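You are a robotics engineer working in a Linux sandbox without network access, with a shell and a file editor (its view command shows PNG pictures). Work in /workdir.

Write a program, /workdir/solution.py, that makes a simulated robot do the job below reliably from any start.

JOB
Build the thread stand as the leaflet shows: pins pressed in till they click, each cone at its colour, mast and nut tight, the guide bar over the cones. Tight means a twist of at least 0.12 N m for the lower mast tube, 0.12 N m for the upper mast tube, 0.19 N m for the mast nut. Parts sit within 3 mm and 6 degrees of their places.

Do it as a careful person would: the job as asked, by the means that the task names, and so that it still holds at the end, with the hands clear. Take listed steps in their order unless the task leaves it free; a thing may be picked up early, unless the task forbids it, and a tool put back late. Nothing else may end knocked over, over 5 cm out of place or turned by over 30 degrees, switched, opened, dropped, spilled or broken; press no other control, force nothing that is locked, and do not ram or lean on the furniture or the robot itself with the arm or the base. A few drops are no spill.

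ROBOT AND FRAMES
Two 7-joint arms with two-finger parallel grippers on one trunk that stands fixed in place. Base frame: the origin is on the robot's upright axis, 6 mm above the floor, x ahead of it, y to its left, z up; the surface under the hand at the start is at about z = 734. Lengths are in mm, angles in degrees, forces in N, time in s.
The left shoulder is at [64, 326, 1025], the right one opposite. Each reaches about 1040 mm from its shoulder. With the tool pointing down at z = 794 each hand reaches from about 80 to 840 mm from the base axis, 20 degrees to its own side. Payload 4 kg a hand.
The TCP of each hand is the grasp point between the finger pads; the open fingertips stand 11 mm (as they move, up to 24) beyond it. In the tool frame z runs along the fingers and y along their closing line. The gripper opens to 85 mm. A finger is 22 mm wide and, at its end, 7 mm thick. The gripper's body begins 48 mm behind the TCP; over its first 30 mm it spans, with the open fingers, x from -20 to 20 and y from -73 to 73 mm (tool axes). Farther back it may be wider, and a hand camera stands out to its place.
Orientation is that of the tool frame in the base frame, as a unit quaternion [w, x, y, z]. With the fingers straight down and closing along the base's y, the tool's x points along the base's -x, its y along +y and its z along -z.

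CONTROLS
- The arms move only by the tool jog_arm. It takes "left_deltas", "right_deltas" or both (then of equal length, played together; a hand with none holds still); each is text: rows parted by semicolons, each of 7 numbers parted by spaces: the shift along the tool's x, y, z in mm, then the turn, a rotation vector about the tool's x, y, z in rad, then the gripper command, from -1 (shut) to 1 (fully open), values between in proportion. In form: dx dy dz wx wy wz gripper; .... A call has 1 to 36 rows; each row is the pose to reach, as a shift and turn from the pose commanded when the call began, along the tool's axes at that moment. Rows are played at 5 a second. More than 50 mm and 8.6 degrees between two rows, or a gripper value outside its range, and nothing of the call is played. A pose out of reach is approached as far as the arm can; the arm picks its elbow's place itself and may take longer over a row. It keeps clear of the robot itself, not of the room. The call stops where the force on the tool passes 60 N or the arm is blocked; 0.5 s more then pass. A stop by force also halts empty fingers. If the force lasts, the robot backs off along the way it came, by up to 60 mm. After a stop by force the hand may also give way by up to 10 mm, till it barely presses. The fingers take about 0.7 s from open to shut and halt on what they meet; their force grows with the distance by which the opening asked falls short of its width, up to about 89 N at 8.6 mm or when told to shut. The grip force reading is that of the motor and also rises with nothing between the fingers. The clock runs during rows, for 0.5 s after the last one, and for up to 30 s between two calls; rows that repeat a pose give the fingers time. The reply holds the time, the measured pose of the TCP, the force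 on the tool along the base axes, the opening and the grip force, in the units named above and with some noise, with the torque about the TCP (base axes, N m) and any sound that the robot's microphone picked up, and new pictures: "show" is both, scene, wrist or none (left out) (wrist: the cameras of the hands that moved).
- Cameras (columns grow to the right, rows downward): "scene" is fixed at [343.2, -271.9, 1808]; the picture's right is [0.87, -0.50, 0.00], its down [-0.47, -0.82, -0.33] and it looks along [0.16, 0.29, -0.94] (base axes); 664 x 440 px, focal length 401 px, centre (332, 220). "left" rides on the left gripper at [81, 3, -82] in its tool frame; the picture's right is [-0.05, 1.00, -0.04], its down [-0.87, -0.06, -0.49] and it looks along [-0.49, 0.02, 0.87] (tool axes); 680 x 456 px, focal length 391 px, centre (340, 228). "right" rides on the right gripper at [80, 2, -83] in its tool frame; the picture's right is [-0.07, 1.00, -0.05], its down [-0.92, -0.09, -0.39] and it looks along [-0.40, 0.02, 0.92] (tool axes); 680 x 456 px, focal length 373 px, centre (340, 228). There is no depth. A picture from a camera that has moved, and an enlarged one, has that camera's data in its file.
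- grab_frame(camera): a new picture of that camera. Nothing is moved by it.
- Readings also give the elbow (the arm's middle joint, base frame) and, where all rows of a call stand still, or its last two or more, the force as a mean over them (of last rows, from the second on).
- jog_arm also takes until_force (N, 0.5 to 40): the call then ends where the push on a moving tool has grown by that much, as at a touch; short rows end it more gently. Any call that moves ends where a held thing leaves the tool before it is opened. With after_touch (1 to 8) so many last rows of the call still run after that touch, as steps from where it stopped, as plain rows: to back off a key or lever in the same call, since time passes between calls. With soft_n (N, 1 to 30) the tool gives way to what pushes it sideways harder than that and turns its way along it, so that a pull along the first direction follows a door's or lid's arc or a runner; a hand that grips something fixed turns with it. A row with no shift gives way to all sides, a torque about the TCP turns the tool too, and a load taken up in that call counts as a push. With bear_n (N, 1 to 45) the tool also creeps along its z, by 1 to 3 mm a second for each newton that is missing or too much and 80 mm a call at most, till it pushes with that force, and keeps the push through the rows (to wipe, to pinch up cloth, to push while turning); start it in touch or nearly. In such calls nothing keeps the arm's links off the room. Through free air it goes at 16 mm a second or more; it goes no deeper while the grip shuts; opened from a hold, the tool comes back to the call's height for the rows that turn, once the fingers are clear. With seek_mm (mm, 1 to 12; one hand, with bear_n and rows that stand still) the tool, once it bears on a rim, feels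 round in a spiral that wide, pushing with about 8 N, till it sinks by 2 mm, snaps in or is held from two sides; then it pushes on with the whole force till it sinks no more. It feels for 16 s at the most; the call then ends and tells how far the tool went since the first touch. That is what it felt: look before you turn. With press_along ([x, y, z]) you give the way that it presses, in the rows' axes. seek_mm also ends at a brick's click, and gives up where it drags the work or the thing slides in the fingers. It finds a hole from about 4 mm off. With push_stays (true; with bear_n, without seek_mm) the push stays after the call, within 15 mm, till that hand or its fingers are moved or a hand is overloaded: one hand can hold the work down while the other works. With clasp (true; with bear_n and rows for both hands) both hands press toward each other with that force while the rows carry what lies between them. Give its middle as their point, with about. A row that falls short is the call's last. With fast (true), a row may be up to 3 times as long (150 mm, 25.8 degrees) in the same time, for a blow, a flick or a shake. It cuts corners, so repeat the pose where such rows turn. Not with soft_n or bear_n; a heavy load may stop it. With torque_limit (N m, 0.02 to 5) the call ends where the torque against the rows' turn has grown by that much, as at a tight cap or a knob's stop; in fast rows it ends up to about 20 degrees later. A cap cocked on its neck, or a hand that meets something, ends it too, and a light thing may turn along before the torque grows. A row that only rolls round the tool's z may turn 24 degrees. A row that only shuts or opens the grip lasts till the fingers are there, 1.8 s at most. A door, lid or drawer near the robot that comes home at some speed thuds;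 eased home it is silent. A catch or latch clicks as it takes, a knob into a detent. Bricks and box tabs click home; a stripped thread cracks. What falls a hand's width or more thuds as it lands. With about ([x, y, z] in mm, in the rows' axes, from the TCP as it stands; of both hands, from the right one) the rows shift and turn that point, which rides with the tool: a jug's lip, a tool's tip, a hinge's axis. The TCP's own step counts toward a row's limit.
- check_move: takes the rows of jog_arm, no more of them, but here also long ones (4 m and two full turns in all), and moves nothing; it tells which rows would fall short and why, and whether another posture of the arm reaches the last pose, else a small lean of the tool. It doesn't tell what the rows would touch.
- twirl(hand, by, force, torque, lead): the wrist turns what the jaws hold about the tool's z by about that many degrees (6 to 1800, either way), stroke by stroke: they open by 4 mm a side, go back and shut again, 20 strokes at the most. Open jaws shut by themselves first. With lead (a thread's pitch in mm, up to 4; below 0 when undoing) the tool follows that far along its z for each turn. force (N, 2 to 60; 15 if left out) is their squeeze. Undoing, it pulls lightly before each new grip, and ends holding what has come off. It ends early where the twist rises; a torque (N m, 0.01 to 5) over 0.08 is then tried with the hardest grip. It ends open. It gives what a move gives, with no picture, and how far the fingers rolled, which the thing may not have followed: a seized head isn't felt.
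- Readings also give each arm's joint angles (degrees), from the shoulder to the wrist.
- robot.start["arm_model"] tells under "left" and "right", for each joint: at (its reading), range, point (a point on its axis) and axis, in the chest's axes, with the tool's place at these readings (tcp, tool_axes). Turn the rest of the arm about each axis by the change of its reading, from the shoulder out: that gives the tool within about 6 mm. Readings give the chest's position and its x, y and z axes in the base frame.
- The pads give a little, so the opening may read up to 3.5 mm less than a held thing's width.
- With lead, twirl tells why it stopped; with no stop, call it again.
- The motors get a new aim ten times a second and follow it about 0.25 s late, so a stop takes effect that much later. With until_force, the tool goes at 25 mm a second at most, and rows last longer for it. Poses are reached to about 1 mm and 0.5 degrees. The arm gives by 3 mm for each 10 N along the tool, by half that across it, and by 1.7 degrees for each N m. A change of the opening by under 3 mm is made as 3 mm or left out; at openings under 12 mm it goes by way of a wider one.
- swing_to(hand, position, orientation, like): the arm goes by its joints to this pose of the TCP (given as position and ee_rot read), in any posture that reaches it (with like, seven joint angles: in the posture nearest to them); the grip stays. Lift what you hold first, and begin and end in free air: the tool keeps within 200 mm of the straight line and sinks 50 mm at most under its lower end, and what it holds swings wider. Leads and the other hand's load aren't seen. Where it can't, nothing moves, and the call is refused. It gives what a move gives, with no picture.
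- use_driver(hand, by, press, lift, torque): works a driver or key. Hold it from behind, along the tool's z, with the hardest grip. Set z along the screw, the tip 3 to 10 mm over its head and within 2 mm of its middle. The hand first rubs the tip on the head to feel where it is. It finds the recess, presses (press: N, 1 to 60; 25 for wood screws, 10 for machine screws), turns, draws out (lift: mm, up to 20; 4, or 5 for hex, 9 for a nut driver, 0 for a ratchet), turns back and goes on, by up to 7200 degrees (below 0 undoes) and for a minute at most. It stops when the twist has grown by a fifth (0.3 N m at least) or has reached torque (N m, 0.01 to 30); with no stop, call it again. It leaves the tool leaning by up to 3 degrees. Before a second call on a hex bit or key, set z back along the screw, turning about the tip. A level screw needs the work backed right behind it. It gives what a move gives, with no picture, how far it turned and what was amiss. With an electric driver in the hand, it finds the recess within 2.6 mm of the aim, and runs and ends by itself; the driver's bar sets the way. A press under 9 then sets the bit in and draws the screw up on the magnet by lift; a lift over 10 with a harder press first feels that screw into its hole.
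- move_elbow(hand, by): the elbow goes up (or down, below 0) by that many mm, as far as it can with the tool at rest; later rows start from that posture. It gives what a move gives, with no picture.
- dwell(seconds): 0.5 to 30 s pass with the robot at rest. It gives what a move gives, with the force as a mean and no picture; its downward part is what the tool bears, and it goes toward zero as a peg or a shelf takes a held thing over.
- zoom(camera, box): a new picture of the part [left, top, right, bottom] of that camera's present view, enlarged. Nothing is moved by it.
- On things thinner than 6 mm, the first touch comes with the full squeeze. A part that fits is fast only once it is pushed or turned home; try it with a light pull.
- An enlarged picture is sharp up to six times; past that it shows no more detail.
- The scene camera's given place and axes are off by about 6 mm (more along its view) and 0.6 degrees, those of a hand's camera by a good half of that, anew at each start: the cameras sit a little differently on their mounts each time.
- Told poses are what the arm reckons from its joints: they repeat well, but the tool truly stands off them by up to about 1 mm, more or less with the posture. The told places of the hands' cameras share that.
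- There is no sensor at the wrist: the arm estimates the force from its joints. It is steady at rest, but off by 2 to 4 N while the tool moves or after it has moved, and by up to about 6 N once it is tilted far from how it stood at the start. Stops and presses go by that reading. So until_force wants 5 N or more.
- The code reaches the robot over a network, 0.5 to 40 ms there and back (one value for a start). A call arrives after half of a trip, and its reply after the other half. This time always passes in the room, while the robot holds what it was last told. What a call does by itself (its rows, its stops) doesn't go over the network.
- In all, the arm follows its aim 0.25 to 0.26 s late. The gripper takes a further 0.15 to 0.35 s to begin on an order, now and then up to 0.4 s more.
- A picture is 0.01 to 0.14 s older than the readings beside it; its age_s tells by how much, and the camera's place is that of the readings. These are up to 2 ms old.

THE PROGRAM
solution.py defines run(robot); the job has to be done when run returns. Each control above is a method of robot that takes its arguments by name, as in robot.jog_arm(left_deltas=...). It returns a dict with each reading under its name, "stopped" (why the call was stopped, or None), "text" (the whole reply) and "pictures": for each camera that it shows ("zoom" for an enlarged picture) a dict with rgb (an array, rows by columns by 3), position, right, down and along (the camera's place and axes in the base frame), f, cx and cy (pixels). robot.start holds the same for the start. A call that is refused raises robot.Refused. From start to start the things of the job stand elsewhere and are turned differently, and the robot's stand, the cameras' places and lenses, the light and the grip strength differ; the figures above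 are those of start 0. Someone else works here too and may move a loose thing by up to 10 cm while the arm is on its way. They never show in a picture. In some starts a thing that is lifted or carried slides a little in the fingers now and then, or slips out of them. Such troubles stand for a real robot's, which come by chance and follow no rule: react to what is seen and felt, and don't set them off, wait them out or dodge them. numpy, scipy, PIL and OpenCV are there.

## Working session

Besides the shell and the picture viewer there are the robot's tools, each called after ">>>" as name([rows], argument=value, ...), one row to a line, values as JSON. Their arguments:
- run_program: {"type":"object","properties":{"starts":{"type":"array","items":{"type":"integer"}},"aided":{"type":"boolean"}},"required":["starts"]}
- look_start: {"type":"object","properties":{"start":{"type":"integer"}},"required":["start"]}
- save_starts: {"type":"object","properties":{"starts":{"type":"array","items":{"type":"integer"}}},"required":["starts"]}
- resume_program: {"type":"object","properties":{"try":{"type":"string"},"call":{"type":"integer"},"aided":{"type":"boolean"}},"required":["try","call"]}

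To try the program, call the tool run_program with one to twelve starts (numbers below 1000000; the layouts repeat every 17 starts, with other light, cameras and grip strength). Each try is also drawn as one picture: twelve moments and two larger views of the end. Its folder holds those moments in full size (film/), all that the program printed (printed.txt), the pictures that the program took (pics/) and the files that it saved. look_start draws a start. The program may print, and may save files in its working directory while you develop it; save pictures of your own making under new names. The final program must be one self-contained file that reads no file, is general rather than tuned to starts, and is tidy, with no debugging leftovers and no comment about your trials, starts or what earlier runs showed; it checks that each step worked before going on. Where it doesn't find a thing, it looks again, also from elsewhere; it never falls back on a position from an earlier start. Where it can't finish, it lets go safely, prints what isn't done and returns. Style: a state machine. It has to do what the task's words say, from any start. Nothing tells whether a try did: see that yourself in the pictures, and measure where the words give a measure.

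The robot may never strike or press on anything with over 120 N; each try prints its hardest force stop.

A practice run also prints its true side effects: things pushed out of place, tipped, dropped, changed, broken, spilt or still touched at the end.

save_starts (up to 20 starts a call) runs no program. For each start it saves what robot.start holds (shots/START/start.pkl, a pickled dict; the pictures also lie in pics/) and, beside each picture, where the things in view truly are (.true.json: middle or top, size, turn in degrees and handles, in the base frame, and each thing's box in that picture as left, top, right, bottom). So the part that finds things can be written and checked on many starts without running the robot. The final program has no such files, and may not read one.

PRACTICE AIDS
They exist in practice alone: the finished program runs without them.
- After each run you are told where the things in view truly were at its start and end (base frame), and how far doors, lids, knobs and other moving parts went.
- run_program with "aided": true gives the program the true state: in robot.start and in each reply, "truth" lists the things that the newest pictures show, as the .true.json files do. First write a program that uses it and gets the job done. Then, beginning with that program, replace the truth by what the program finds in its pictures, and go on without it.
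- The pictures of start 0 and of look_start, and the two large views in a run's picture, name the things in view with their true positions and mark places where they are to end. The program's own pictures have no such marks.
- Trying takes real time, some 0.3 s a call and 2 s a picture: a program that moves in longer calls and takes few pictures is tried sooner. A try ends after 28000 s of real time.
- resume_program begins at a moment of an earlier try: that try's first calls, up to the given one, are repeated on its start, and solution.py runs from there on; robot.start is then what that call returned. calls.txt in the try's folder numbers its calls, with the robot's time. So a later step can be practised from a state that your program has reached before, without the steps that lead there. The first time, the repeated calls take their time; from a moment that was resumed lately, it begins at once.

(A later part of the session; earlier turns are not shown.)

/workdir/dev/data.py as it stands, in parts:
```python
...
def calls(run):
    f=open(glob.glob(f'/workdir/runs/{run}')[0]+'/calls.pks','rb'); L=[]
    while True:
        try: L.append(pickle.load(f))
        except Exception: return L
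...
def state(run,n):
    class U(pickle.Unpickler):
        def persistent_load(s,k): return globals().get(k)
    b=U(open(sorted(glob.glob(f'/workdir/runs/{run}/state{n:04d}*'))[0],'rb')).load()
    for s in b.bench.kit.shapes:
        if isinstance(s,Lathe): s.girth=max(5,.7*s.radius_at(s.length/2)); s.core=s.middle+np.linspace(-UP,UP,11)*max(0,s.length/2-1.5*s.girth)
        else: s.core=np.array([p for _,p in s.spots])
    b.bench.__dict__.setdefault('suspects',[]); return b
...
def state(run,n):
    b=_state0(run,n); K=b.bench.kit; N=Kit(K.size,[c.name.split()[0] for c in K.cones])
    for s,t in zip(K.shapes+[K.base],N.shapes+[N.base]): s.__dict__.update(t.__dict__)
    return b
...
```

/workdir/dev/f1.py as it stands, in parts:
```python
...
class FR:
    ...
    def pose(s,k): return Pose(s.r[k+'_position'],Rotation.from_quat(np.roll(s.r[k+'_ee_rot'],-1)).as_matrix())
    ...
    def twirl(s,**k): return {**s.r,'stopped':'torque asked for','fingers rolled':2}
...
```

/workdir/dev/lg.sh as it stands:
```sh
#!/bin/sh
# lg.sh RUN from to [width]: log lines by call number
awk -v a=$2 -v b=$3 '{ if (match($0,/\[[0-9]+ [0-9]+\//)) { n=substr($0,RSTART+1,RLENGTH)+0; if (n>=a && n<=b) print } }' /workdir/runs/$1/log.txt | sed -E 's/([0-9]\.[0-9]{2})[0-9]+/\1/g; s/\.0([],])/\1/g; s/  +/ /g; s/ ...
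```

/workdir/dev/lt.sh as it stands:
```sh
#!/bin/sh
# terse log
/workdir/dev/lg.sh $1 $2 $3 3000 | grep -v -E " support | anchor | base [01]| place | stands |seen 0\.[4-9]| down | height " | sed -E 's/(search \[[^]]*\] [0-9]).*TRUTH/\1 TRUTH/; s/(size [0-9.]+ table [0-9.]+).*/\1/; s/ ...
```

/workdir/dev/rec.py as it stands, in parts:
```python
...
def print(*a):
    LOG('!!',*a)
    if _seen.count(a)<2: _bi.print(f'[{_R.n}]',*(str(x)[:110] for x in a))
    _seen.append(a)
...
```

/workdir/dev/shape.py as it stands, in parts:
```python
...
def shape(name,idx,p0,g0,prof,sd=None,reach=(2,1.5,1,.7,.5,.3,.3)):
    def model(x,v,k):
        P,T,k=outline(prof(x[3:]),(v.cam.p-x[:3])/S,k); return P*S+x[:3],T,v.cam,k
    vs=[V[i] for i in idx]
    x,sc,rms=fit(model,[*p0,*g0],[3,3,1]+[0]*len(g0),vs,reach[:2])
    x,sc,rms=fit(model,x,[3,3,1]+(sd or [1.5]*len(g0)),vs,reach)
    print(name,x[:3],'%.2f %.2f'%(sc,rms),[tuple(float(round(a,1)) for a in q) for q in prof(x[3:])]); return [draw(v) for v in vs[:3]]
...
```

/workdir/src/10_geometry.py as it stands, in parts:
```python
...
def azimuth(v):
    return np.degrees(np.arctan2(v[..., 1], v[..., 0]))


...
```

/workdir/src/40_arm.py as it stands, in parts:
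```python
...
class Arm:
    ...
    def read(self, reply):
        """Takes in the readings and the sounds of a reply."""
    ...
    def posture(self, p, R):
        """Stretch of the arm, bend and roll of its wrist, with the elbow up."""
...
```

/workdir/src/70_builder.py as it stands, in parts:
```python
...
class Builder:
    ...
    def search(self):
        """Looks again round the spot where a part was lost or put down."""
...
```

```bash
cd /workdir; find . -name "calls.pk*" -printf '%s %p\n' | sort -k2 | awk '{printf "%dM %s; ", $1/1e6, $2} END {print ""}' | fold -w 220; ls -la dev | head -80 | awk '{printf "%s(%s) ", $9, $5} END {print ""}'; ls runs/028_start206 | grep -E "show0(7[5-9]|8)|state0(7[5-9]|8)" | tr '\n' ' '; ls shots | wc -l; ls shots/19
```

```text
10M ./runs/015_start18/calls.pkl; 11M ./runs/015_start2/calls.pkl; 12M ./runs/016_start17/calls.pkl; 12M ./runs/016_start20/calls.pkl; 12M ./runs/016_start21/calls.pkl; 12M ./runs/016_start22/calls.pkl; 11M ./runs/016_st
art23/calls.pkl; 12M ./runs/016_start24/calls.pkl; 1M ./runs/016_start25/calls.pkl; 1M ./runs/016_start26/calls.pkl; 13M ./runs/017_start19/calls.pkl; 13M ./runs/017_start25/calls.pkl; 12M ./runs/017_start26/calls.pkl; 1
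2M ./runs/017_start27/calls.pkl; 13M ./runs/017_start28/calls.pkl; 14M ./runs/017_start29/calls.pkl; 13M ./runs/017_start30/calls.pkl; 13M ./runs/017_start31/calls.pkl; 13M ./runs/017_start32/calls.pkl; 6M ./runs/017_sta
rt33/calls.pkl; 14M ./runs/017_start35/calls.pkl; 32M ./runs/018_start15/calls.pks; 29M ./runs/018_start23/calls.pks; 15M ./runs/019_start23/calls.pks; 30M ./runs/020_start21/calls.pks; 17M ./runs/020_start23/calls.pks; 
29M ./runs/021_start121/calls.pks; 35M ./runs/021_start130/calls.pks; 33M ./runs/022_start140/calls.pks; 33M ./runs/023_start124/calls.pks; 37M ./runs/023_start130/calls.pks; 32M ./runs/023_start140/calls.pks; 
() .(4096) ..(4096) ba.py(1729) bench17.pkl(336554) bench19.pkl(333578) bench20.pkl(338042) bench21.pkl(336554) bench22.pkl(335066) bench23.pkl(335066) bench24.pkl(336554) bench25.pkl(333578) bench26.pkl(336554) bench27.pkl(335066) bench28.pkl(333578) bench29.pkl(336554) bench30.pkl(330602) bench31.pkl(334586) bench32.pkl(336554) bench35.pkl(335066) build.sh(293) cal0.py(2250) cal008.pkl(293) calls.py(1377) cases(4096) cb.py(555) cb2.py(986) ct.py(436) cv.py(539) data.py(4024) dg.py(1246) dg2.py(1067) dg3.py(801) drops.py(1065) e1.py(739) e2.py(1439) e3.py(2106) e4.py(3644) e5.py(2670) e6.py(1648) e7.py(417) e8.py(849) ed.py(931) f1.py(3197) fb.py(1431) fb0.py(1690) fb9.py(436) fing.py(1035) lg.sh(339) lib0.py(4580) lib1.py(11654) lt.py(991) lt.sh(347) mc.py(2835) mont.py(454) n1.py(1162) p1.py(2025) par.sh(199) pv.py(533) rec.py(5116) s1.py(1598) shape.py(4228) shape1.py(2017) shape2.py(2719) src_ctx4(4096) src_ctx5(4096) src_ctx6(4096) src_ctx7(4096) src_ctx8(4096) summ.py(761) sv.py(856) sv2.py(765) t1.py(340) t10.py(345) t2.py(865) t3.py(1018) t4.py(1297) t5.py(692) t6.py(2207) t7.py(1294) 
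show0778.jpg show0781.jpg show0799.jpg show0811.jpg show0823.jpg state0755_search.pkl state0778_choose.pkl state0778_inspect.pkl state0785_recover.pkl state0787_search.pkl state0799_inspect.pkl 57
pics
start.pkl
```

```bash
cd /workdir; python3 - <<'E'
import cv2,numpy as np
ims=[cv2.imread(f'runs/028_start206/show{n:04d}.jpg') for n in (799,811)]
im=np.vstack([np.vstack([i[:,:1360],i[:,1360:]]) for i in ims[1:]])
cv2.imwrite('v/a.png',im)
print(im.shape)
E
```

```text
(912, 1360, 3)
```

View /workdir/v/a.png

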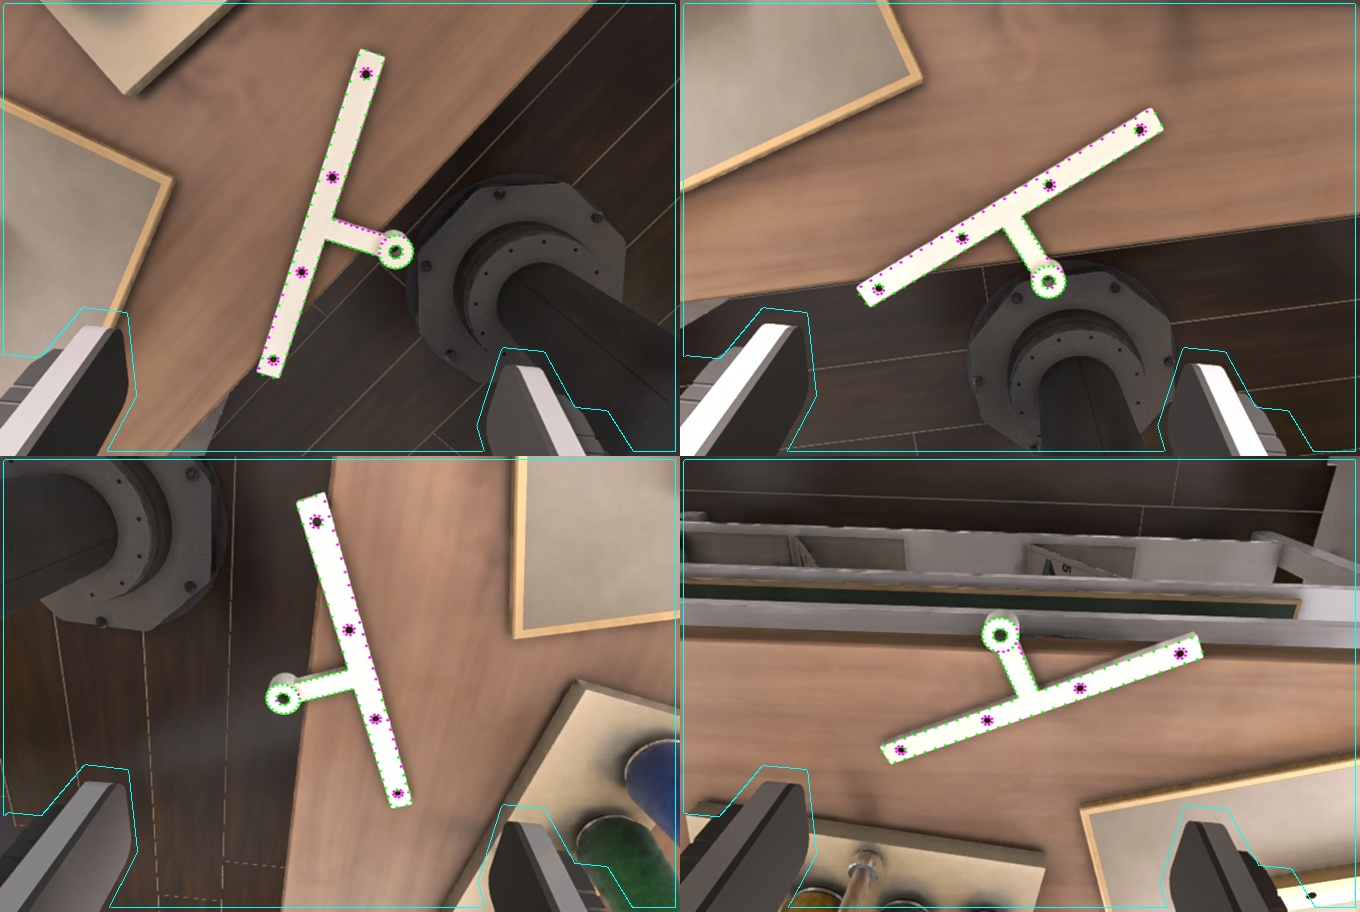

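```bash
cd /workdir; for d in runs/027_* runs/028_* runs/026_start2{02,10}; do echo "$(basename $d): $(dev/lg.sh $(basename $d) 0 2000 3000 | grep -E ' BAR ' | awk '{for(i=1;i<=NF;i++) if($i=="BAR") printf "%s ", $(i+2)}')"; done; dev/lt.sh 028_start203 405 530 200 | grep -v -E "track|tighten" | head -40;  dev/lg.sh 028_start208 430 462 200; python3 - <<'E'
import cv2,numpy as np
ims=[cv2.imread(f'runs/028_start{s}/show{n:04d}.jpg') for s,n in ((206,678),(206,707))]
cv2.imwrite('v/a.png',np.vstack(ims))
E
```

```text
027_start190: -0.64 -0.17 -2.21 
027_start195: -0.58 -0.48 
027_start196: 0.21 0.11 -2.39 
027_start197: 0.33 0.61 -2.01 
027_start198: 0.50 -0.20 -1.34 
027_start199: 0.12 -0.55 
027_start201: -0.20 -1.53 
027_start204: 0.50 0.15 0.48 
028_start200: 0.99 1.26 1.39 
028_start203: -0.51 -0.66 
028_start205: 0.68 -0.41 
028_start206: 
028_start208: -1.15 -1.33 -2.73 
028_start209: -0.03 -0.34 
028_start211: -0.46 -0.34 -1.51 
028_start219: 0.62 -1.73 
026_start202: 0.28 -0.15 
026_start210: 0.50 1.33 
#406 VERIFY upper mast tube 0.62 [-0.2 -0.1 0.3] 0.36 -0.01 True
#406 PLAN guide bar left 2.91 [660.7 177.1 768.9] lean 18.05 urg 0 None
#411 seen 0.11 0.11 0.72 [-1.2 0.9 -0. ]
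#411 !! Setback: the guide bar is not where it was
#423 search [676.2 142.7 751.7] 4 TRUTH []
>inspect #423 PLAN guide bar left 2.81 [647.6 204. 768.9] lean 19.38 urg 0 None
#427 !! Setback: the guide bar has no room for the fingers beside it
#440 search [660.8 167.9 751.7] 4 TRUTH []
>inspect #440 PLAN guide bar left 3.03 [668.7 167.6 767.5] lean 7.15 urg 0 None
#445 width 13.10 13.64 [29.3 0.5 21.6]
#449 held 0.55 0.55 [-1. -0.5 1.1] 0.33 off [ 3.6 -11.6 43.3] 13.10
#452 BEAR [ 0.7 -0.2 -0.5]
#458 VERIFY guide bar 0.57 [-0.2 -0.5 -2.2] 0.37 -0.47 True
#462 BAR 0.68 -0.51 3.57 [-0.6 -0.1 1. ]
#462 PLAN mast nut right 2.34 [ 413.6 -336.4 767.2] lean 0.00 urg 0 None
#469 width 26.40 25.52 [ 0.1 0.1 25.9]
#473 held 0.60 0.60 [ 0.9 -0. -0.6] 0.23 off [-2.5 10.4 27.3] 26.40
>screw #476 twirl 830.00 6 None [ 516.2 -123.4 983.4]
#477 twirl 540.00 5 None [ 516.7 -124.2 981.6]
#478 twirl 0.00 0 the grip shut on nothing [ 505.3 -104.4 976.4]
#478 !! Setback: the right arm the grip shut on nothing
#500 search [ 505.3 -104.4 751.7] 4 TRUTH []
>inspect #500 PLAN mast nut right 0.23 [ 516.9 -124.2 982.2] lean 0.00 urg 2 None
#505 width 25.60 25.52 [-0.1 0.3 27.1]
>screw #506 twirl 452.00 4 the twist at the wrist rose to the torque asked for [ 516.3 -123.5 981.6]
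#507 twirl 2.00 2 the twist at the wrist rose to the torque asked for [ 516.5 -123.2 981.7]
#517 VERIFY mast nut 0.57 [-0.2 -0.8 0.6] 0.11 0.01 True
#521 BAR 0.54 -0.66 0.55 [-0. -0.6 0.7]
#523 !! The thread stand is built.
#431 seen 0.73 0.75 0.71 [0. 0.2 0. ]
>take #432 down True [ 0.1 -0.1 -1.7]
#433 width 13.10 13.55 [-25.2 -0. 32. ]
>lift >carry #433 place 0.20 [511.5 -99.2 971.9] 8.84 (657.89, 79.10, 105.98)
>align #437 base 0.81 [513.4 -94. 756.4]
#437 support 0.12 [0. 0. 0.]
#437 anchor upper mast tube 0.17 [ 0.2 -0.3 -0.6]
#437 held 0.53 0.53 [ 0.1 -0.1 -1. ] 0.43 off [ -4.6 -11.1 44.9] 13.10
>insert #439 height [-0.2 0.2 16.1]
#440 BEAR [ 0.1 -0. 16. ]
#441 SEEK [-0.4 -0.1 16.1]
#442 !! Setback: the guide bar does not go onto its seat
>recover >lift >carry #444 place 0.14 [511.6 -98.5 971.1] 8.42 (657.99, 79.18, 106.20)
>align #448 base 0.78 [513.6 -94.3 756.4]
#448 support 0.20 [-0.1 -0.2 0. ]
#448 anchor upper mast tube 0.56 [0.5 1.7 0.9]
#448 held 0.52 0.52 [-1.1 0.4 1.2] 0.32 off [ -4.9 -12.5 41.6] 13.10
>insert #450 height [ 0.6 -0.7 15.1]
#451 BEAR [ 0.6 -0.7 14.9]
#452 SEEK [-0.3 -0.1 0.9]
>fasten >swivel >release >verify #459 base 0.78 [513.1 -94.2 756.4]
#459 support 0.22 [-0. -0.3 0. ]
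#459 anchor upper mast tube 0.47 [ 1. 1.6 -0. ]
#459 VERIFY guide bar 0.53 [-0.2 0.1 -0.6] 1.97 -1.15 True
>check_bar #461 track 0.76 0.01 [ 0. -0. 0.]
```

View /workdir/v/a.png

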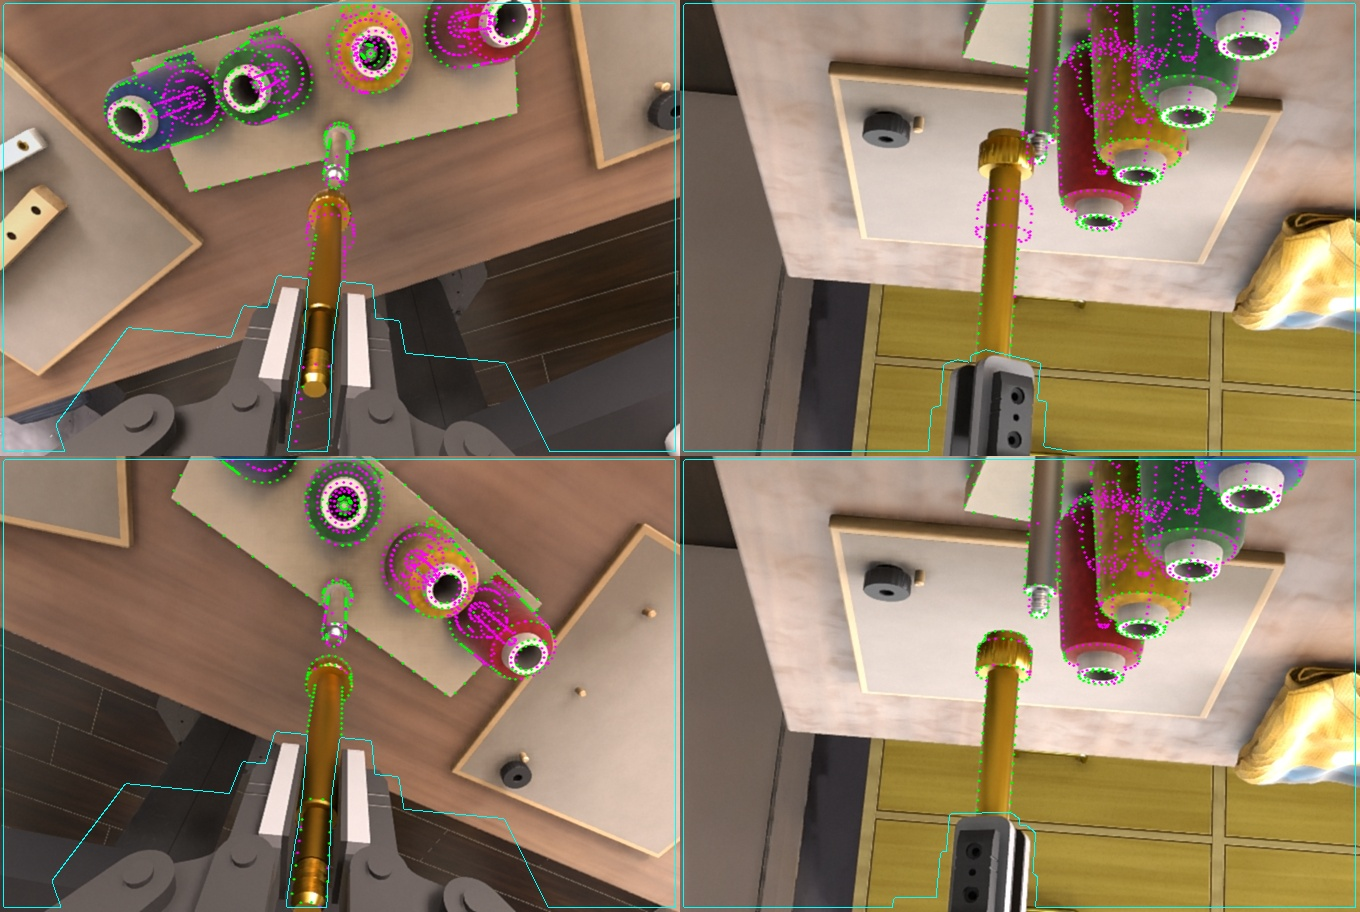

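```bash
cd /workdir; cat dev/data.py; for d in runs/02[0-8]_*; do python3 - $d <<'E'
import sys,re
for l in open(sys.argv[1]+'/log.txt'):
    if 'PLAN' in l: name=l.split('PLAN')[1].split(' left')[0].split(' right')[0]
    m=re.search(r'held ([\d.]+) (?:([\d.]+) )?\[([^]]*)\] ([\d.]+)',l)
    if m:
        v=[float(x) for x in m[3].split()]
        if max(map(abs,v))>4 or float(m[1])<.4: print(sys.argv[1][5:],l.split('[')[1].split()[0],name,m[1],m[2],v,m[4])
E
done; sed -n 474,482p runs/028_start203/calls.txt | cut -c1-200
```

```text
import glob,pickle,sys,time,os
for f in sorted(glob.glob('/workdir/src/*.py')): exec(compile(open(f).read(),f,'exec'))
np.set_printoptions(precision=2,suppress=True,linewidth=220)
cv2.setNumThreads(1)
def unpack(r):
    if isinstance(r,str): return r
    r=dict(r); r['pictures']={k:{**p,'rgb':cv2.imdecode(p['png'],1)} for k,p in r['pictures'].items()}; return r
class Fake: pass
SETS={int(f.split('start')[1].split('/')[0]):f for f in sorted(glob.glob('/workdir/runs/01[5-7]*/calls.pkl'))}
SETS.pop(33)
def load(s,cal=True):
    f=SETS.get(s,s); L=pickle.load(open(f,'rb')); rb=Fake(); rb.start=unpack(L[0][2]); A=[Arm(rb,k) for k in('left','right')]; V=[]; T=[]
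    for n,kw,r,t in L:
        if isinstance(r,str): continue
        for x in r.get('truth') or []:
            if not any(y['name']==x['name'] and norm(np.subtract(y['centre'],x['centre']))<15 for y in T): T.append(x)
        if 'left_position' in r:
            for a in A: a.read(r)
        if n=='grab_frame': a=A[kw['camera']=='right']; V.append(View(a,unpack(r)['pictures'][a.side]))
    pts=None; c=f.replace('calls.pkl','cal.pkl')
    if cal:
        if not os.path.exists(c): pts=calibrate(A,V); pickle.dump(([a.lens_error for a in A],pts),open(c,'wb'))
        e,pts=pickle.load(open(c,'rb'))
        for a,x in zip(A,e): a.lens_error=x
        for v in V: v.place_camera()
    return A,V,T,pts
def overlay(v,parts,crop=None,sc=1,reach=1):
    im=v.rgb[...,::-1].copy(); o=np.zeros(2)
    if crop is not None:
        c,h=crop; h=h*v.f/v.camera.local(c)[2]; o=v.project(c)-h; sc=sc/(2*h)
        im=cv2.warpAffine(im,np.array([[sc,0,-o[0]*sc],[0,sc,-o[1]*sc]]),(int(round(2*h*sc)),)*2,flags=cv2.INTER_CUBIC)
    for p in parts:
        if not v.sees(p): continue
        m=Misfit(v,p,reach)
        for q,(e,a,l) in zip((v.project(m.points)-o)*sc,m.table):
            if l>0: cv2.circle(im,tuple(np.round(q*16).astype(int)),14,(0,255,0) if a*np.exp(-e*e)>.3 else (0,0,255),-1,cv2.LINE_AA,4)
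    return im
def mosaic(ims,cols,f='/workdir/v/a.png'):
    ims=list(ims); ims+=[ims[0]*0]*(-len(ims)%cols); cv2.imwrite(f,np.vstack([np.hstack(ims[i:i+cols]) for i in range(0,len(ims),cols)]))
def truthparts(s,V,T):
    p,R,z=pickle.load(open(SETS[s].replace('calls','base'),'rb')); out=[Part(Base(z),Pose(p,R))]
    K=[(Lathe(c,CONE,c,z),c+' th') for c in COLOURS]+[(Lathe('hold',HOLDER,'black',z),'holder'),(Lathe('up',UPPER,'brass',z),'upper'),(Lathe('low',LOWER,'steel',z),'lower'),(Lathe('pin',PIN,'steel',z),'spool pin'),(Lathe('nut',NUT,'black',z),'nut')]
    for sh,key in K: out+=[Part(sh,Pose(x['centre']-sh.middle)) for x in T if key in x['name'] and 'board' not in x['name'] and x['tilt']==0]
    return out

def LOG(*a): print(*a)
def SHOW(*a): pass
def calls(run):
    f=open(glob.glob(f'/workdir/runs/{run}')[0]+'/calls.pks','rb'); L=[]
    while True:
        try: L.append(pickle.load(f))
        except Exception: return L
def views_of(L,A,a,b):
    V=[]
    for i,(n,kw,r,t) in enumerate(L[:b+1]):
        if isinstance(r,str): continue
        if 'left_position' in r and i>=a-40:
            for x in A: x.read(r)
        if n in('grab_frame','zoom') and i>=a and kw['camera']!='scene': x=A[kw['camera']=='right']; V.append(View(x,list(unpack(r)['pictures'].values())[0])); V[-1].n=i
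    return V
def state(run,n):
    class U(pickle.Unpickler):
        def persistent_load(s,k): return globals().get(k)
    b=U(open(sorted(glob.glob(f'/workdir/runs/{run}/state{n:04d}*'))[0],'rb')).load()
    for s in b.bench.kit.shapes:
        if isinstance(s,Lathe): s.girth=max(5,.7*s.radius_at(s.length/2)); s.core=s.middle+np.linspace(-UP,UP,11)*max(0,s.length/2-1.5*s.girth)
        else: s.core=np.array([p for _,p in s.spots])
    b.bench.__dict__.setdefault('suspects',[]); return b
_state0=state
def state(run,n):
    b=_state0(run,n); K=b.bench.kit; N=Kit(K.size,[c.name.split()[0] for c in K.cones])
    for s,t in zip(K.shapes+[K.base],N.shapes+[N.base]): s.__dict__.update(t.__dict__)
    return b
Step.buried=False
Step.begun=False
020_start24 375  mast nut 0.38 None [0.4, -0.4, -0.0] 0.14
020_start24 410  mast nut 0.37 None [-0.1, -0.1, 0.3] 1.01
022_start124 305  pin 0.19 None [14.3, 0.2, 11.2] 20.72
022_start124 310  pin 0.18 None [-14.5, -0.0, 9.4] 1.64
022_start124 315  pin 0.18 None [7.3, -0.2, 6.8] 11.65
022_start124 399  pin 0.19 None [-10.3, 0.2, -49.8] 65.36
022_start124 404  pin 0.25 None [-14.3, 0.0, -41.9] 54.52
022_start124 434  pin 0.32 None [0.1, -0.1, 0.6] 0.43
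024_start138 155  pin 0.22 0.18 [0.9, -0.1, 0.8] 0.60
024_start138 177  pin 0.16 0.00 [0.0, -0.0, -0.0] 0.00
025_start161 174  pin 0.60 0.60 [-0.4, -0.4, 17.9] 2.52
025_start162 1045  upper mast tube 0.62 0.62 [2.2, 1.5, -4.2] 3.14
026_start199 193  pin 0.39 0.39 [-0.2, 0.5, -0.0] 0.74
026_start204 337  yellow cone 0.67 0.67 [-2.0, -0.1, 5.4] 1.30
027_start204 367  yellow cone 0.65 0.65 [-1.8, 0.4, 6.8] 0.98
028_start206 678  upper mast tube 0.32 0.00 [0.0, -0.0, 0.0] 0.00
028_start206 707  upper mast tube 0.60 0.60 [-1.0, -0.1, 8.6] 0.42
474 906.5 s jog_arm
475 908.3 s jog_arm
476 973.5 s twirl
477 1035.6 s twirl
478 1054.2 s twirl
479 1054.9 s jog_arm
480 1056.0 s jog_arm
481 1056.1 s check_move
482 1058.2 s jog_arm
```

```bash
cd /workdir; ls runs/028_start203 | grep -E "state04[6-9]|state05"; cat > /tmp/t.py <<'E'
exec(open('/workdir/dev/data.py').read())
for n in (462,478,480,500,521):
    try: b=state('028_start203',n)
    except Exception as e: print(n,e); continue
    for a in b.arms: print(n,a.side,a.joints,a.pose.p,round(180-a.pose.tilt,1),round(azimuth(a.pose.R[:,0])),a.posture(a.pose.p,a.pose.R),a.width, a.hinges[3][0])
E
timeout 100 python3 /tmp/t.py; dev/lg.sh 028_start203 462 506 250
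```

```text
state0462_choose.pkl
state0478_recover.pkl
state0480_search.pkl
state0500_choose.pkl
state0500_inspect.pkl
state0521_choose.pkl
462 left [  55.6   49.3   36.    43.5  -33.1   86.8 -132.8] [ 520.24 -148.43 1003.69] 8.9 101 (np.float64(685.8259940154184), np.float64(82.61012866306076), np.float64(144.41830566087606)) 24.8 [ 247.     68.68 1296.59]
462 right [-19.7  20.6  41.3  89.9 -43.  102.6 -46.2] [ 414.   -467.88 1096.94] 40.2 -110 (np.float64(530.5344127549445), np.float64(94.05752734001821), np.float64(-56.90935337455024)) 85.1 [ 200.76 -387.67 1417.38]
478 left [ 36.4   0.5  41.4 110.9 -43.8  64.4 -87. ] [ 430.79  163.76 1093.89] 39.8 110 (np.float64(431.8924219515906), np.float64(63.6378109050758), np.float64(88.1249237445975)) 85.1 [  70.38  331.08 1445.69]
478 right [ 65.6  48.1  80.   81.9 -47.   88.7 -12.8] [ 505.33 -104.44  976.43] 0.7 -24 (np.float64(566.1943241299352), np.float64(70.97366617809936), np.float64(-50.84292023137396)) 0.0 [ 200.78  -45.27 1301.35]
480 left [ 36.4   0.5  41.4 110.9 -43.8  64.4 -87. ] [ 430.79  163.76 1093.89] 39.8 110 (np.float64(431.8924219515906), np.float64(63.6378109050758), np.float64(88.1249237445975)) 85.1 [  70.38  331.08 1445.69]
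480 right [ 65.8  48.1  80.1  81.8 -46.8  88.7 -12.8] [ 505.83 -103.84  977.22] 0.6 -24 (np.float64(567.0365246261542), np.float64(71.1158973602961), np.float64(-51.05387542519379)) 10.9 [ 199.8   -44.79 1301.35]
500 left [ 38.4   4.1  70.1 118.5 -50.6  78.8 -59. ] [ 402.28  249.8  1074.91] 46.7 110 (np.float64(394.69118757262726), np.float64(73.87882800978862), np.float64(63.423005107474665)) 85.1 [  94.12  315.26 1444.24]
500 right [ 50.8  19.1  18.7  90.   -2.7  69.4 124.5] [ 426.72  -73.76 1014.98] 4.2 157 (np.float64(527.4745404110813), np.float64(69.37958954981629), np.float64(118.05680804102349)) 84.8 [ 152.75 -225.34 1421.92]
521 left [ 38.4   4.1  70.1 118.5 -50.6  78.8 -59. ] [ 402.28  249.8  1074.91] 46.7 110 (np.float64(394.69118757262726), np.float64(73.87882800978862), np.float64(63.423005107474665)) 85.1 [  94.12  315.26 1444.24]
521 right [  57.5   36.4   60.9   76.6  -30.8   84.5 -108.8] [ 517.1  -123.23 1017.69] 0.6 -110 (np.float64(586.2506475184899), np.float64(77.24088507641332), np.float64(-134.74986153658287)) 36.5 [ 203.87 -120.19 1360.38]
#462 BAR 0.68 -0.51 3.57 [-0.6 -0.1 1. ]
>choose >approach #462 PLAN mast nut right 2.34 [ 413.6 -336.4 767.2] lean 0.00 urg 0 None
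#467 seen 0.63 0.63 0.75 [-0.3 0.3 0. ]
>take #469 width 26.40 25.52 [ 0.1 0.1 25.9]
>lift >carry #469 place 0.03 [ 516.1 -123.1 979.9] 0.34 (565.14, 70.41, -93.12)
>align #473 base 0.64 [ 522.8 -157.2 748.5]
#473 support 0.21 [ 0.1 -0.1 0. ]
#473 anchor upper mast tube 0.40 [ 0.5 -1.1 -0.5]
#473 held 0.60 0.60 [ 0.9 -0. -0.6] 0.23 off [-2.5 10.4 27.3] 26.40
>insert #475 height [ 0.4 -0.6 6.3]
>fasten >screw #476 twirl 830.00 6 None [ 516.2 -123.4 983.4]
#477 twirl 540.00 5 None [ 516.7 -124.2 981.6]
#478 twirl 0.00 0 the grip shut on nothing [ 505.3 -104.4 976.4]
#478 !! Setback: the right arm the grip shut on nothing
>recover >search #500 base 0.77 [ 523.4 -157.5 748.5]
#500 search [ 505.3 -104.4 751.7] 4 [('mast nut', [517, -124, 962], 0.71, 0)] TRUTH []
>inspect >choose >approach #500 PLAN mast nut right 0.23 [ 516.9 -124.2 982.2] lean 0.00 urg 2 None
#503 seen 0.57 0.57 0.71 [-0.4 0.3 -0. ]
>take #505 width 25.60 25.52 [-0.1 0.3 27.1]
>fasten >screw #506 twirl 452.00 4 the twist at the wrist rose to the torque asked for [ 516.3 -123.5 981.6]
```

```bash
cd /workdir; cat > /tmp/t.py <<'E'
exec(open('/workdir/dev/data.py').read())
for run in ['023_start124','023_start130','023_start140','022_start140','021_start130']:
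    L=calls(run); last=None
    for i,(n,kw,r,t) in enumerate(L):
        if isinstance(r,str): continue
        if n=='twirl':
            s=kw['hand']; print(run,i,s,kw['by'],r.get('fingers rolled'),r.get('strokes'),np.array(last[s+'_joint angles']),'->',np.array(r[s+'_joint angles']))
        if n=='move_elbow': print('ELBOW',run,i)
        if 'left_position' in r: last=r
for d in sorted(glob.glob('/workdir/runs/02[78]_*')):
    f=sorted(glob.glob(d+'/state*choose*'))[-1]; b=state(os.path.basename(d),int(f.split('state')[1][:4])); a=b.arm
    print(os.path.basename(d),a.side,a.joints,a.pose.p.round(),'roll',round(a.posture(a.pose.p,a.pose.R)[2]),'elbow',a.hinges[3][0].round())
E
timeout 200 python3 /tmp/t.py | cut -c1-190; grep -l move_elbow runs/*/calls.txt
```

```text
023_start124 131 right 900 830.0 6 [ 27.2  51.1 -28.   70.7  24.3  63.8 -96.5] -> [  57.9   51.3   35.    71.9  -29.3   66.  -170.8]
023_start124 133 right 300 61.0 3 [  57.9   51.3   35.    71.9  -29.3   66.  -170.8] -> [ 46.2  48.   10.4  71.8  -8.5  60.9 -80. ]
023_start124 231 right 300 1.0 2 [ 45.7  47.8   9.3  71.9  -7.6  60.7 -75.2] -> [ 46.5  47.9  11.   71.9  -9.   60.9 -80.7]
023_start124 234 right 300 2.0 2 [ 45.6  47.8   9.4  71.9  -7.6  60.7 -75.2] -> [ 46.8  47.9  11.6  72.   -9.5  60.9 -82.7]
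023_start124 237 right 300 2.0 2 [ 45.7  47.9   9.4  71.9  -7.6  60.7 -75. ] -> [ 46.9  48.   11.6  71.9  -9.5  61.  -82.6]
023_start130 152 left 900 900.0 6 [ 16.3  57.  -18.   54.5  16.   70.5 -90.7] -> [ 13.3  58.4 -26.4  54.7  23.6  71.1  85.1]
023_start130 154 left 300 300.0 3 [ 13.3  58.4 -26.4  54.7  23.6  71.1  85.1] -> [ 18.6  56.2 -11.7  55.8  10.2  68.4  32.1]
023_start130 156 left 150 22.0 2 [ 18.6  56.2 -11.7  55.8  10.2  68.4  32.1] -> [ 15.7  57.2 -19.2  55.3  16.9  69.5  63.6]
023_start130 254 left 300 2.0 2 [ 29.3  55.8  14.6  56.1 -12.8  69.3 -75.3] -> [ 28.3  55.8  12.2  55.8 -10.6  69.1 -65.4]
023_start130 257 left 300 271.0 4 [ 29.4  55.8  14.6  56.2 -12.7  69.2 -75.4] -> [21.2 56.3 -5.6 54.5  5.  69.4 10.6]
023_start130 260 left 300 2.0 2 [ 29.5  55.9  15.2  56.  -13.4  69.4 -75.4] -> [ 28.5  55.9  12.9  55.8 -11.3  69.2 -66.1]
023_start140 118 right 900 870.0 6 [  5.8  39.6 -30.2  94.4  24.   52.  -76.9] -> [  54.3   42.8   48.1   96.8  -37.    56.7 -175.4]
023_start140 120 right 300 300.0 3 [  54.3   42.8   48.1   96.8  -37.    56.7 -175.4] -> [  46.2   38.6   33.3   96.8  -25.6   51.3 -125.6]
023_start140 122 right 150 93.0 3 [  46.2   38.6   33.3   96.8  -25.6   51.3 -125.6] -> [ 32.2  36.1  11.4  95.7  -8.6  48.5 -58.4]
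023_start140 220 right 300 1.0 2 [ 30.   35.9   8.5  95.8  -7.1  48.2 -50.1] -> [ 30.7  36.1   9.2  95.4  -7.3  48.8 -52. ]
023_start140 223 right 300 2.0 2 [ 29.9  35.9   8.4  95.8  -7.2  48.3 -50. ] -> [ 30.8  36.    9.2  95.6  -7.1  48.5 -51.8]
023_start140 226 right 300 1.0 2 [ 30.2  35.9   8.6  95.8  -6.9  48.2 -50.1] -> [ 30.6  36.1   9.   95.5  -7.   48.6 -51.3]
027_start190 left [12.4 48.7 -0.7 31.8  0.5 99.7  9.6] [ 669.  192. 1045.] roll -10 elbow [ 370.  267. 1303.]
027_start195 right [ 41.4  38.3   9.2  54.7  -6.   88.3 -80.6] [ 512.   18. 1030.] roll -84 elbow [ 260. -161. 1354.]
027_start196 left [25.1 38.2 -3.8 55.2  3.2 86.8  1.3] [ 573.   74. 1028.] roll -3 elbow [ 298.  225. 1356.]
027_start197 left [25.2 50.5 -3.3 32.2  2.3 96.8 12.1] [ 633.   47. 1022.] roll -13 elbow [ 356.  197. 1293.]
027_start198 left [19.2 51.4 -9.4 32.5  6.6 96.3 48.4] [ 653.   88. 1015.] roll -51 elbow [ 372.  227. 1288.]Traceback (most recent call last):
  File "/tmp/t.py", line 11, in <module>
    f=sorted(glob.glob(d+'/state*choose*'))[-1]; b=state(os.path.basename(d),int(f.split('state')[1][:4])); a=b.arm
      ~~~~~~~~~~~~~~~~~~~~~~~~~~~~~~~~~~~~~^^^^
IndexError: list index out of range
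```

```bash
cd /workdir; cat > /tmp/t.py <<'E'
exec(open('/workdir/dev/data.py').read())
for d in sorted(glob.glob('/workdir/runs/02[678]_*')):
    out=[]
    for f in sorted(glob.glob(d+'/state*choose*')):
        b=state(os.path.basename(d),int(f.split('state')[1][:4])); a=b.arm
        if b.step and b.step.twist and b.step.done: out.append(f"{b.step.shape.name[:5]} {a.side[0]} j1 {a.joints[0]:.0f} j3 {a.joints[2]:.0f} j7 {a.joints[6]:.0f} p {a.pose.p[:2].round().astype(int).tolist()} ey {a.hinges[3][0][1]:.0f}")
    print(os.path.basename(d)[-3:],' | '.join(out))
E
timeout 300 python3 /tmp/t.py | cut -c1-200; grep -h "CHECK" runs/02*/log.txt | sed -E 's/.*\(row [0-9]+: //; s/;.*//' | sort | uniq -c
```

```text
199 
202 lower r j1 41 j3 14 j7 -100 p [571, 38] ey -121 | upper l j1 16 j3 -34 j7 96 p [573, 38] ey 252 | mast  l j1 19 j3 -26 j7 93 p [573, 38] ey 243
204 lower l j1 23 j3 -9 j7 22 p [614, 47] ey 209 | upper l j1 24 j3 -9 j7 35 p [613, 48] ey 213
210 lower r j1 53 j3 38 j7 -154 p [517, -45] ey -114 | upper r j1 38 j3 11 j7 -68 p [516, -45] ey -197 | mast  r j1 40 j3 16 j7 -76 p [516, -45] ey -189
190 lower l j1 -2 j3 -40 j7 137 p [669, 191] ey 347 | upper l j1 10 j3 -12 j7 67 p [670, 191] ey 281 | mast  l j1 12 j3 -1 j7 10 p [669, 192] ey 267
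195 lower r j1 50 j3 24 j7 -120 p [512, 18] ey -114 | upper r j1 46 j3 19 j7 -110 p [511, 19] ey -144 | mast  r j1 41 j3 9 j7 -81 p [512, 18] ey -161
196 lower r j1 44 j3 18 j7 -114 p [573, 73] ey -92 | upper l j1 10 j3 -38 j7 125 p [574, 75] ey 286 | mast  l j1 25 j3 -4 j7 1 p [573, 74] ey 225
197 lower l j1 13 j3 -41 j7 171 p [633, 46] ey 260 | upper l j1 18 j3 -35 j7 167 p [632, 46] ey 232 | mast  l j1 25 j3 -3 j7 12 p [633, 47] ey 197
198 lower l j1 16 j3 -18 j7 67 p [654, 88] ey 244 | upper l j1 18 j3 -15 j7 67 p [653, 87] ey 233 | mast  l j1 19 j3 -9 j7 48 p [653, 88] ey 227
199 
201 
204 lower l j1 25 j3 -6 j7 23 p [613, 47] ey 199 | upper l j1 24 j3 -9 j7 25 p [614, 48] ey 213 | mast  l j1 24 j3 -6 j7 16 p [614, 48] ey 207
200 
203 lower r j1 28 j3 7 j7 -46 p [517, -124] ey -225 | upper r j1 38 j3 22 j7 -76 p [516, -124] ey -212 | mast  r j1 58 j3 61 j7 -109 p [517, -123] ey -120
205 
206 lower r j1 25 j3 19 j7 -86 p [603, -183] ey -218 | upper r j1 15 j3 -0 j7 -26 p [602, -182] ey -271
208 lower r j1 30 j3 8 j7 -49 p [500, -126] ey -226 | upper r j1 38 j3 21 j7 -60 p [500, -126] ey -221 | mast  r j1 54 j3 49 j7 -114 p [501, -126] ey -162
209 
211 lower l j1 13 j3 -18 j7 74 p [653, 113] ey 263 | upper l j1 16 j3 -16 j7 70 p [653, 114] ey 248 | mast  l j1 17 j3 -10 j7 52 p [653, 114] ey 240
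219 
     12 joint 1 at its end (1 is at the shoulder)
    144 joint 6, 7 at its end (1 is at the shoulder)
     84 joint 7 at its end (1 is at the shoulder)
      1 the arm would meet the robot's body
```

View /workdir/runs/028_start203/film.png

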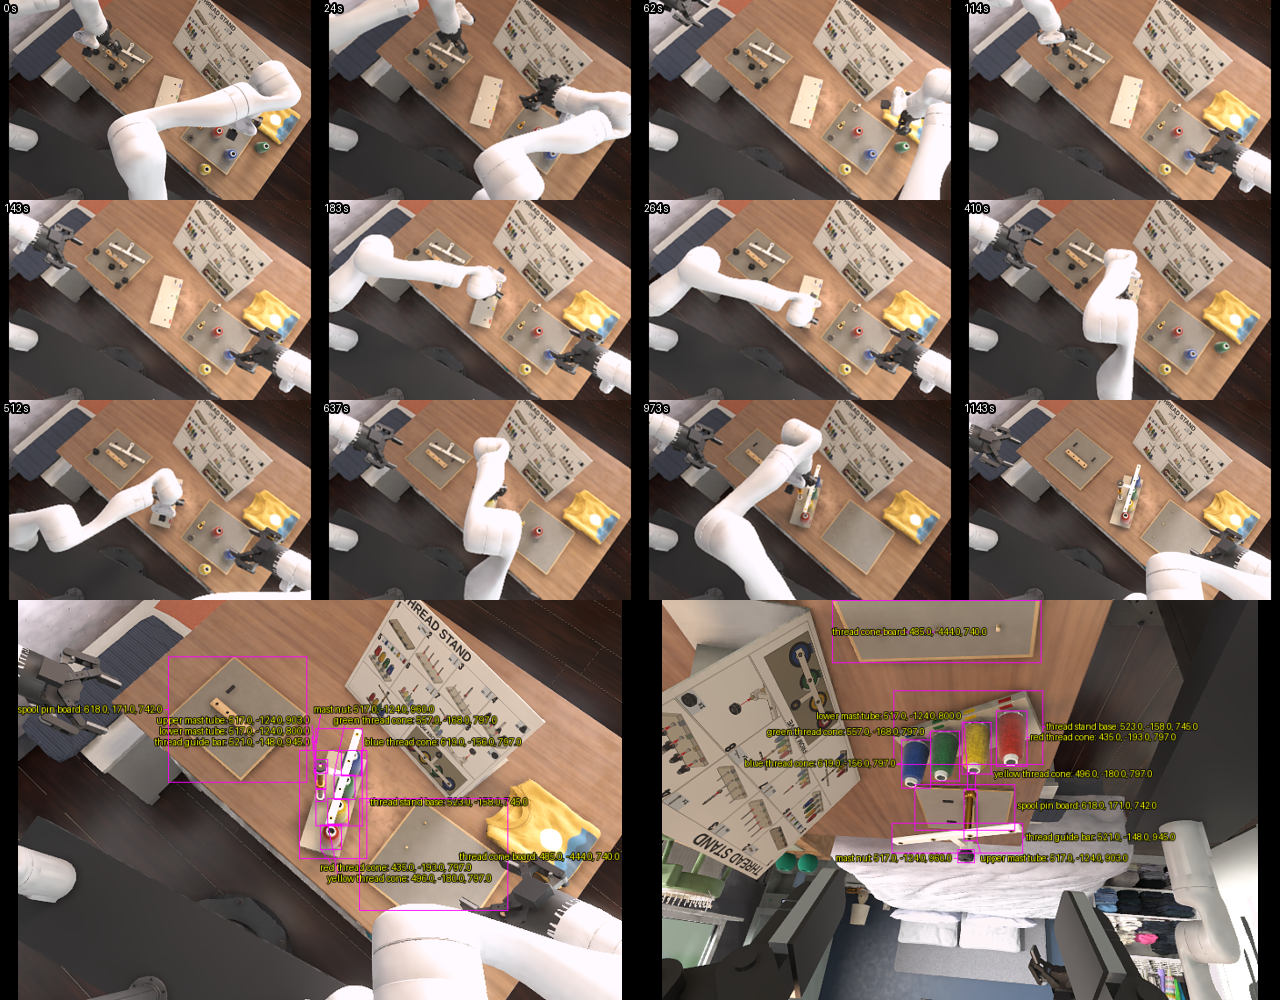

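```bash
cd /workdir; cat > solution.py <<'E'
import numpy as np
def run(robot):
    def p(t,r): print(t,r['time_s'],r['right_position'],r['right_joint angles'],r['right_elbow'],r.get('stopped'),r.get('fingers rolled'),r.get('strokes'))
    p('start',robot.start)
    r=robot.move_elbow(hand='right',by=200); p('elbow',r); print(r['text'][:150])
    r=robot.twirl(hand='right',by=540,force=30,torque=0.14,lead=1.25); p('twirl',r)
    r=robot.move_elbow(hand='right',by=200); p('elbow',r)
    r=robot.move_elbow(hand='right',by=200); p('elbow',r)
    r=robot.twirl(hand='right',by=540,force=30,torque=0.14,lead=1.25); p('twirl',r)
E
```

```text
(no output)
```

>>> resume_program(try="028_start203", call=476)

```text
start 203: the program ran to its end; ended at 1082 s after 5 calls; force stops 0; side effects: the hand isn't clear of stand upper; picture: runs/029_start203/film.png
truly, at the start (base frame, mm): thread stand base middle [523.0, -157.0, 745.0], turned 11.0 degrees; cone holder middle [592.0, 291.0, 755.0], turned 133.0 degrees; red thread cone middle [487.0, -430.0, 781.0], turned 99.0 degrees; cone holder middle [482.0, 95.0, 755.0], turned 10.0 degrees; yellow thread cone middle [315.0, -449.0, 773.0], turned -89.0 degrees; cone holder middle [556.0, 175.0, 755.0], turned -18.0 degrees; green thread cone middle [520.0, -637.0, 773.0], turned -71.0 degrees; cone holder middle [523.0, 78.0, 755.0], turned 36.0 degrees; blue thread cone middle [423.0, -521.0, 781.0], turned 8.0 degrees; thread guide bar middle [686.0, 142.0, 748.0], turned -93.0 degrees; spool pin middle [595.0, 232.0, 777.0], turned 74.0 degrees; spool pin middle [609.0, 193.0, 779.0], turned -149.0 degrees; spool pin middle [600.0, 156.0, 779.0], turned -14.0 degrees; spool pin middle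 [565.0, 117.0, 777.0], turned -112.0 degrees; lower mast tube middle [588.0, -383.0, 792.0], turned 50.0 degrees; upper mast tube middle [481.0, -353.0, 800.0], turned -133.0 degrees
truly, at the end (base frame, mm): thread stand base middle [523.0, -157.0, 745.0], turned 11.0 degrees; cone holder middle [435.0, -192.0, 766.0], turned 83.0 degrees; red thread cone middle [435.0, -193.0, 797.0], turned 130.0 degrees; cone holder middle [557.0, -168.0, 766.0], turned -108.0 degrees; yellow thread cone middle [496.0, -179.0, 797.0], turned 22.0 degrees; cone holder middle [496.0, -180.0, 766.0], turned -117.0 degrees; green thread cone middle [558.0, -168.0, 797.0], turned -10.0 degrees; cone holder middle [618.0, -155.0, 766.0], turned 16.0 degrees; blue thread cone middle [618.0, -155.0, 797.0], turned 52.0 degrees; thread guide bar middle [521.0, -147.0, 945.0], turned 12.0 degrees; spool pin middle [618.0, -156.0, 775.0], turned 146.0 degrees; spool pin middle [434.0, -192.0, 775.0], turned 153.0 degrees; spool pin middle [557.0, -168.0, 775.0], turned -62.0 degrees; spool pin middle [496.0, -180.0, 775.0], turned -160.0 degrees; lower mast tube middle [516.0, -124.0, 800.0], turned 43.0 degrees; upper mast tube middle [516.0, -124.0, 903.0], turned -140.0 degrees
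start 973.5 [515.8, -123.5, 983.6] [57.2, 37.9, 60.2, 81.3, -33.5, 79.9, -175.2] [209.0, -114.1, 1354.2] None 830.0 6
elbow 974.3 [515.8, -123.5, 983.7] [57.2, 37.8, 60.2, 81.3, -33.5, 79.9, -175.2] [209.0, -114.1, 1354.2] None None None
time_s: 974.3
left_position: [431.2, 163.8, 1093.9]
left_ee_rot: [0.278, 0.539, 0.771, -0.196]
left_wrist_force: [-0.3, 1.7, -0.6]
left_moment: [-0.24
twirl 1023.9 [515.7, -123.6, 982.5] [57.1, 37.9, 59.9, 81.4, -33.3, 79.7, -175.3] [210.0, -114.0, 1353.9] None 540.0 4
elbow 1024.7 [515.7, -123.6, 982.4] [57.1, 37.9, 59.9, 81.4, -33.3, 79.7, -175.3] [210.0, -114.0, 1353.9] None None None
elbow 1025.5 [515.7, -123.6, 982.4] [57.1, 37.9, 59.9, 81.4, -33.3, 79.7, -175.3] [210.0, -114.0, 1353.9] None None None
twirl 1082.1 [515.9, -123.8, 981.2] [37.4, 29.5, 22.3, 80.8, -12.1, 71.9, -61.5] [230.0, -207.0, 1390.1] the twist at the wrist rose to the torque asked for 451.0 5
```

```bash
cd /workdir; cat > solution.py <<'E'
import numpy as np
def run(robot):
    def p(t,r): print(t,r['time_s'],r['right_position'],r['right_ee_rot'],r['right_joint angles'],r['right_elbow'],r['right_wrist_force'],r['right_width'],r.get('stopped'),r.get('fingers rolled'),r.get('strokes'))
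    p('start',robot.start)
    r=robot.twirl(hand='right',by=1704,force=30,torque=0.14,lead=1.25); p('twirl',r)
    r=robot.twirl(hand='right',by=1164,force=30,torque=0.14,lead=1.25); p('twirl',r)
E
```

```text
(no output)
```

>>> resume_program(try="028_start203", call=476)

```text
start 203: the program ran to its end; ended at 1054 s after 2 calls; force stops 0; side effects: stand nut is still touched; picture: runs/030_start203/film.png
truly, at the start (base frame, mm): thread stand base middle [523.0, -157.0, 745.0], turned 11.0 degrees; cone holder middle [592.0, 291.0, 755.0], turned 133.0 degrees; red thread cone middle [487.0, -430.0, 781.0], turned 99.0 degrees; cone holder middle [482.0, 95.0, 755.0], turned 10.0 degrees; yellow thread cone middle [315.0, -449.0, 773.0], turned -89.0 degrees; cone holder middle [556.0, 175.0, 755.0], turned -18.0 degrees; green thread cone middle [520.0, -637.0, 773.0], turned -71.0 degrees; cone holder middle [523.0, 78.0, 755.0], turned 36.0 degrees; blue thread cone middle [423.0, -521.0, 781.0], turned 8.0 degrees; thread guide bar middle [686.0, 142.0, 748.0], turned -93.0 degrees; spool pin middle [595.0, 232.0, 777.0], turned 74.0 degrees; spool pin middle [609.0, 193.0, 779.0], turned -149.0 degrees; spool pin middle [600.0, 156.0, 779.0], turned -14.0 degrees; spool pin middle [565.0, 117.0, 777.0], turned -112.0 degrees; lower mast tube middle [588.0, -383.0, 792.0], turned 50.0 degrees; upper mast tube middle [481.0, -353.0, 800.0], turned -133.0 degrees
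truly, at the end (base frame, mm): thread stand base middle [523.0, -157.0, 745.0], turned 11.0 degrees; red thread cone middle [435.0, -193.0, 797.0], turned 129.0 degrees; cone holder middle [558.0, -168.0, 767.0], turned -109.0 degrees; yellow thread cone middle [497.0, -181.0, 797.0], turned 22.0 degrees; green thread cone middle [558.0, -169.0, 797.0], turned -10.0 degrees; cone holder middle [618.0, -157.0, 767.0], turned 16.0 degrees; blue thread cone middle [619.0, -156.0, 797.0], turned 52.0 degrees; thread guide bar middle [522.0, -150.0, 945.0], turned 11.0 degrees; spool pin middle [618.0, -156.0, 776.0], turned 146.0 degrees; spool pin middle [557.0, -168.0, 776.0], turned -62.0 degrees; lower mast tube middle [517.0, -125.0, 801.0], turned 41.0 degrees; upper mast tube middle [517.0, -126.0, 904.0], turned -141.0 degrees; mast nut middle [517.0, -126.0, 962.0], turned 66.0 degrees; spool pin board middle [618.0, 171.0, 742.0], turned -104.0 degrees; thread stand leaflet middle [827.0, -267.0, 864.0], turned -114.0 degrees; thread cone board middle [485.0, -444.0, 740.0], turned -101.0 degrees
start 973.5 [515.8, -123.5, 983.6] [-0.003, -0.01, 1.0, 0.006] [57.2, 37.9, 60.2, 81.3, -33.5, 79.9, -175.2] [209.0, -114.1, 1354.2] [0.4, -0.5, 0.1] 39.2 None 830.0 6
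twirl 1035.6 [516.6, -124.1, 981.7] [0.0, 0.214, 0.977, -0.004] [60.8, 71.4, 115.8, 81.2, -72.9, 116.9, -175.7] [268.1, 13.0, 1154.1] [0.7, -0.4, 0.7] 38.7 None 540.0 5
twirl 1054.2 [505.3, -104.5, 976.6] [0.001, 0.977, -0.211, -0.006] [65.6, 48.1, 80.0, 81.9, -47.0, 88.7, -12.8] [201.0, -45.1, 1301.0] [-1.8, 1.4, -1.9] 0.0 the grip shut on nothing 0.0 0
```

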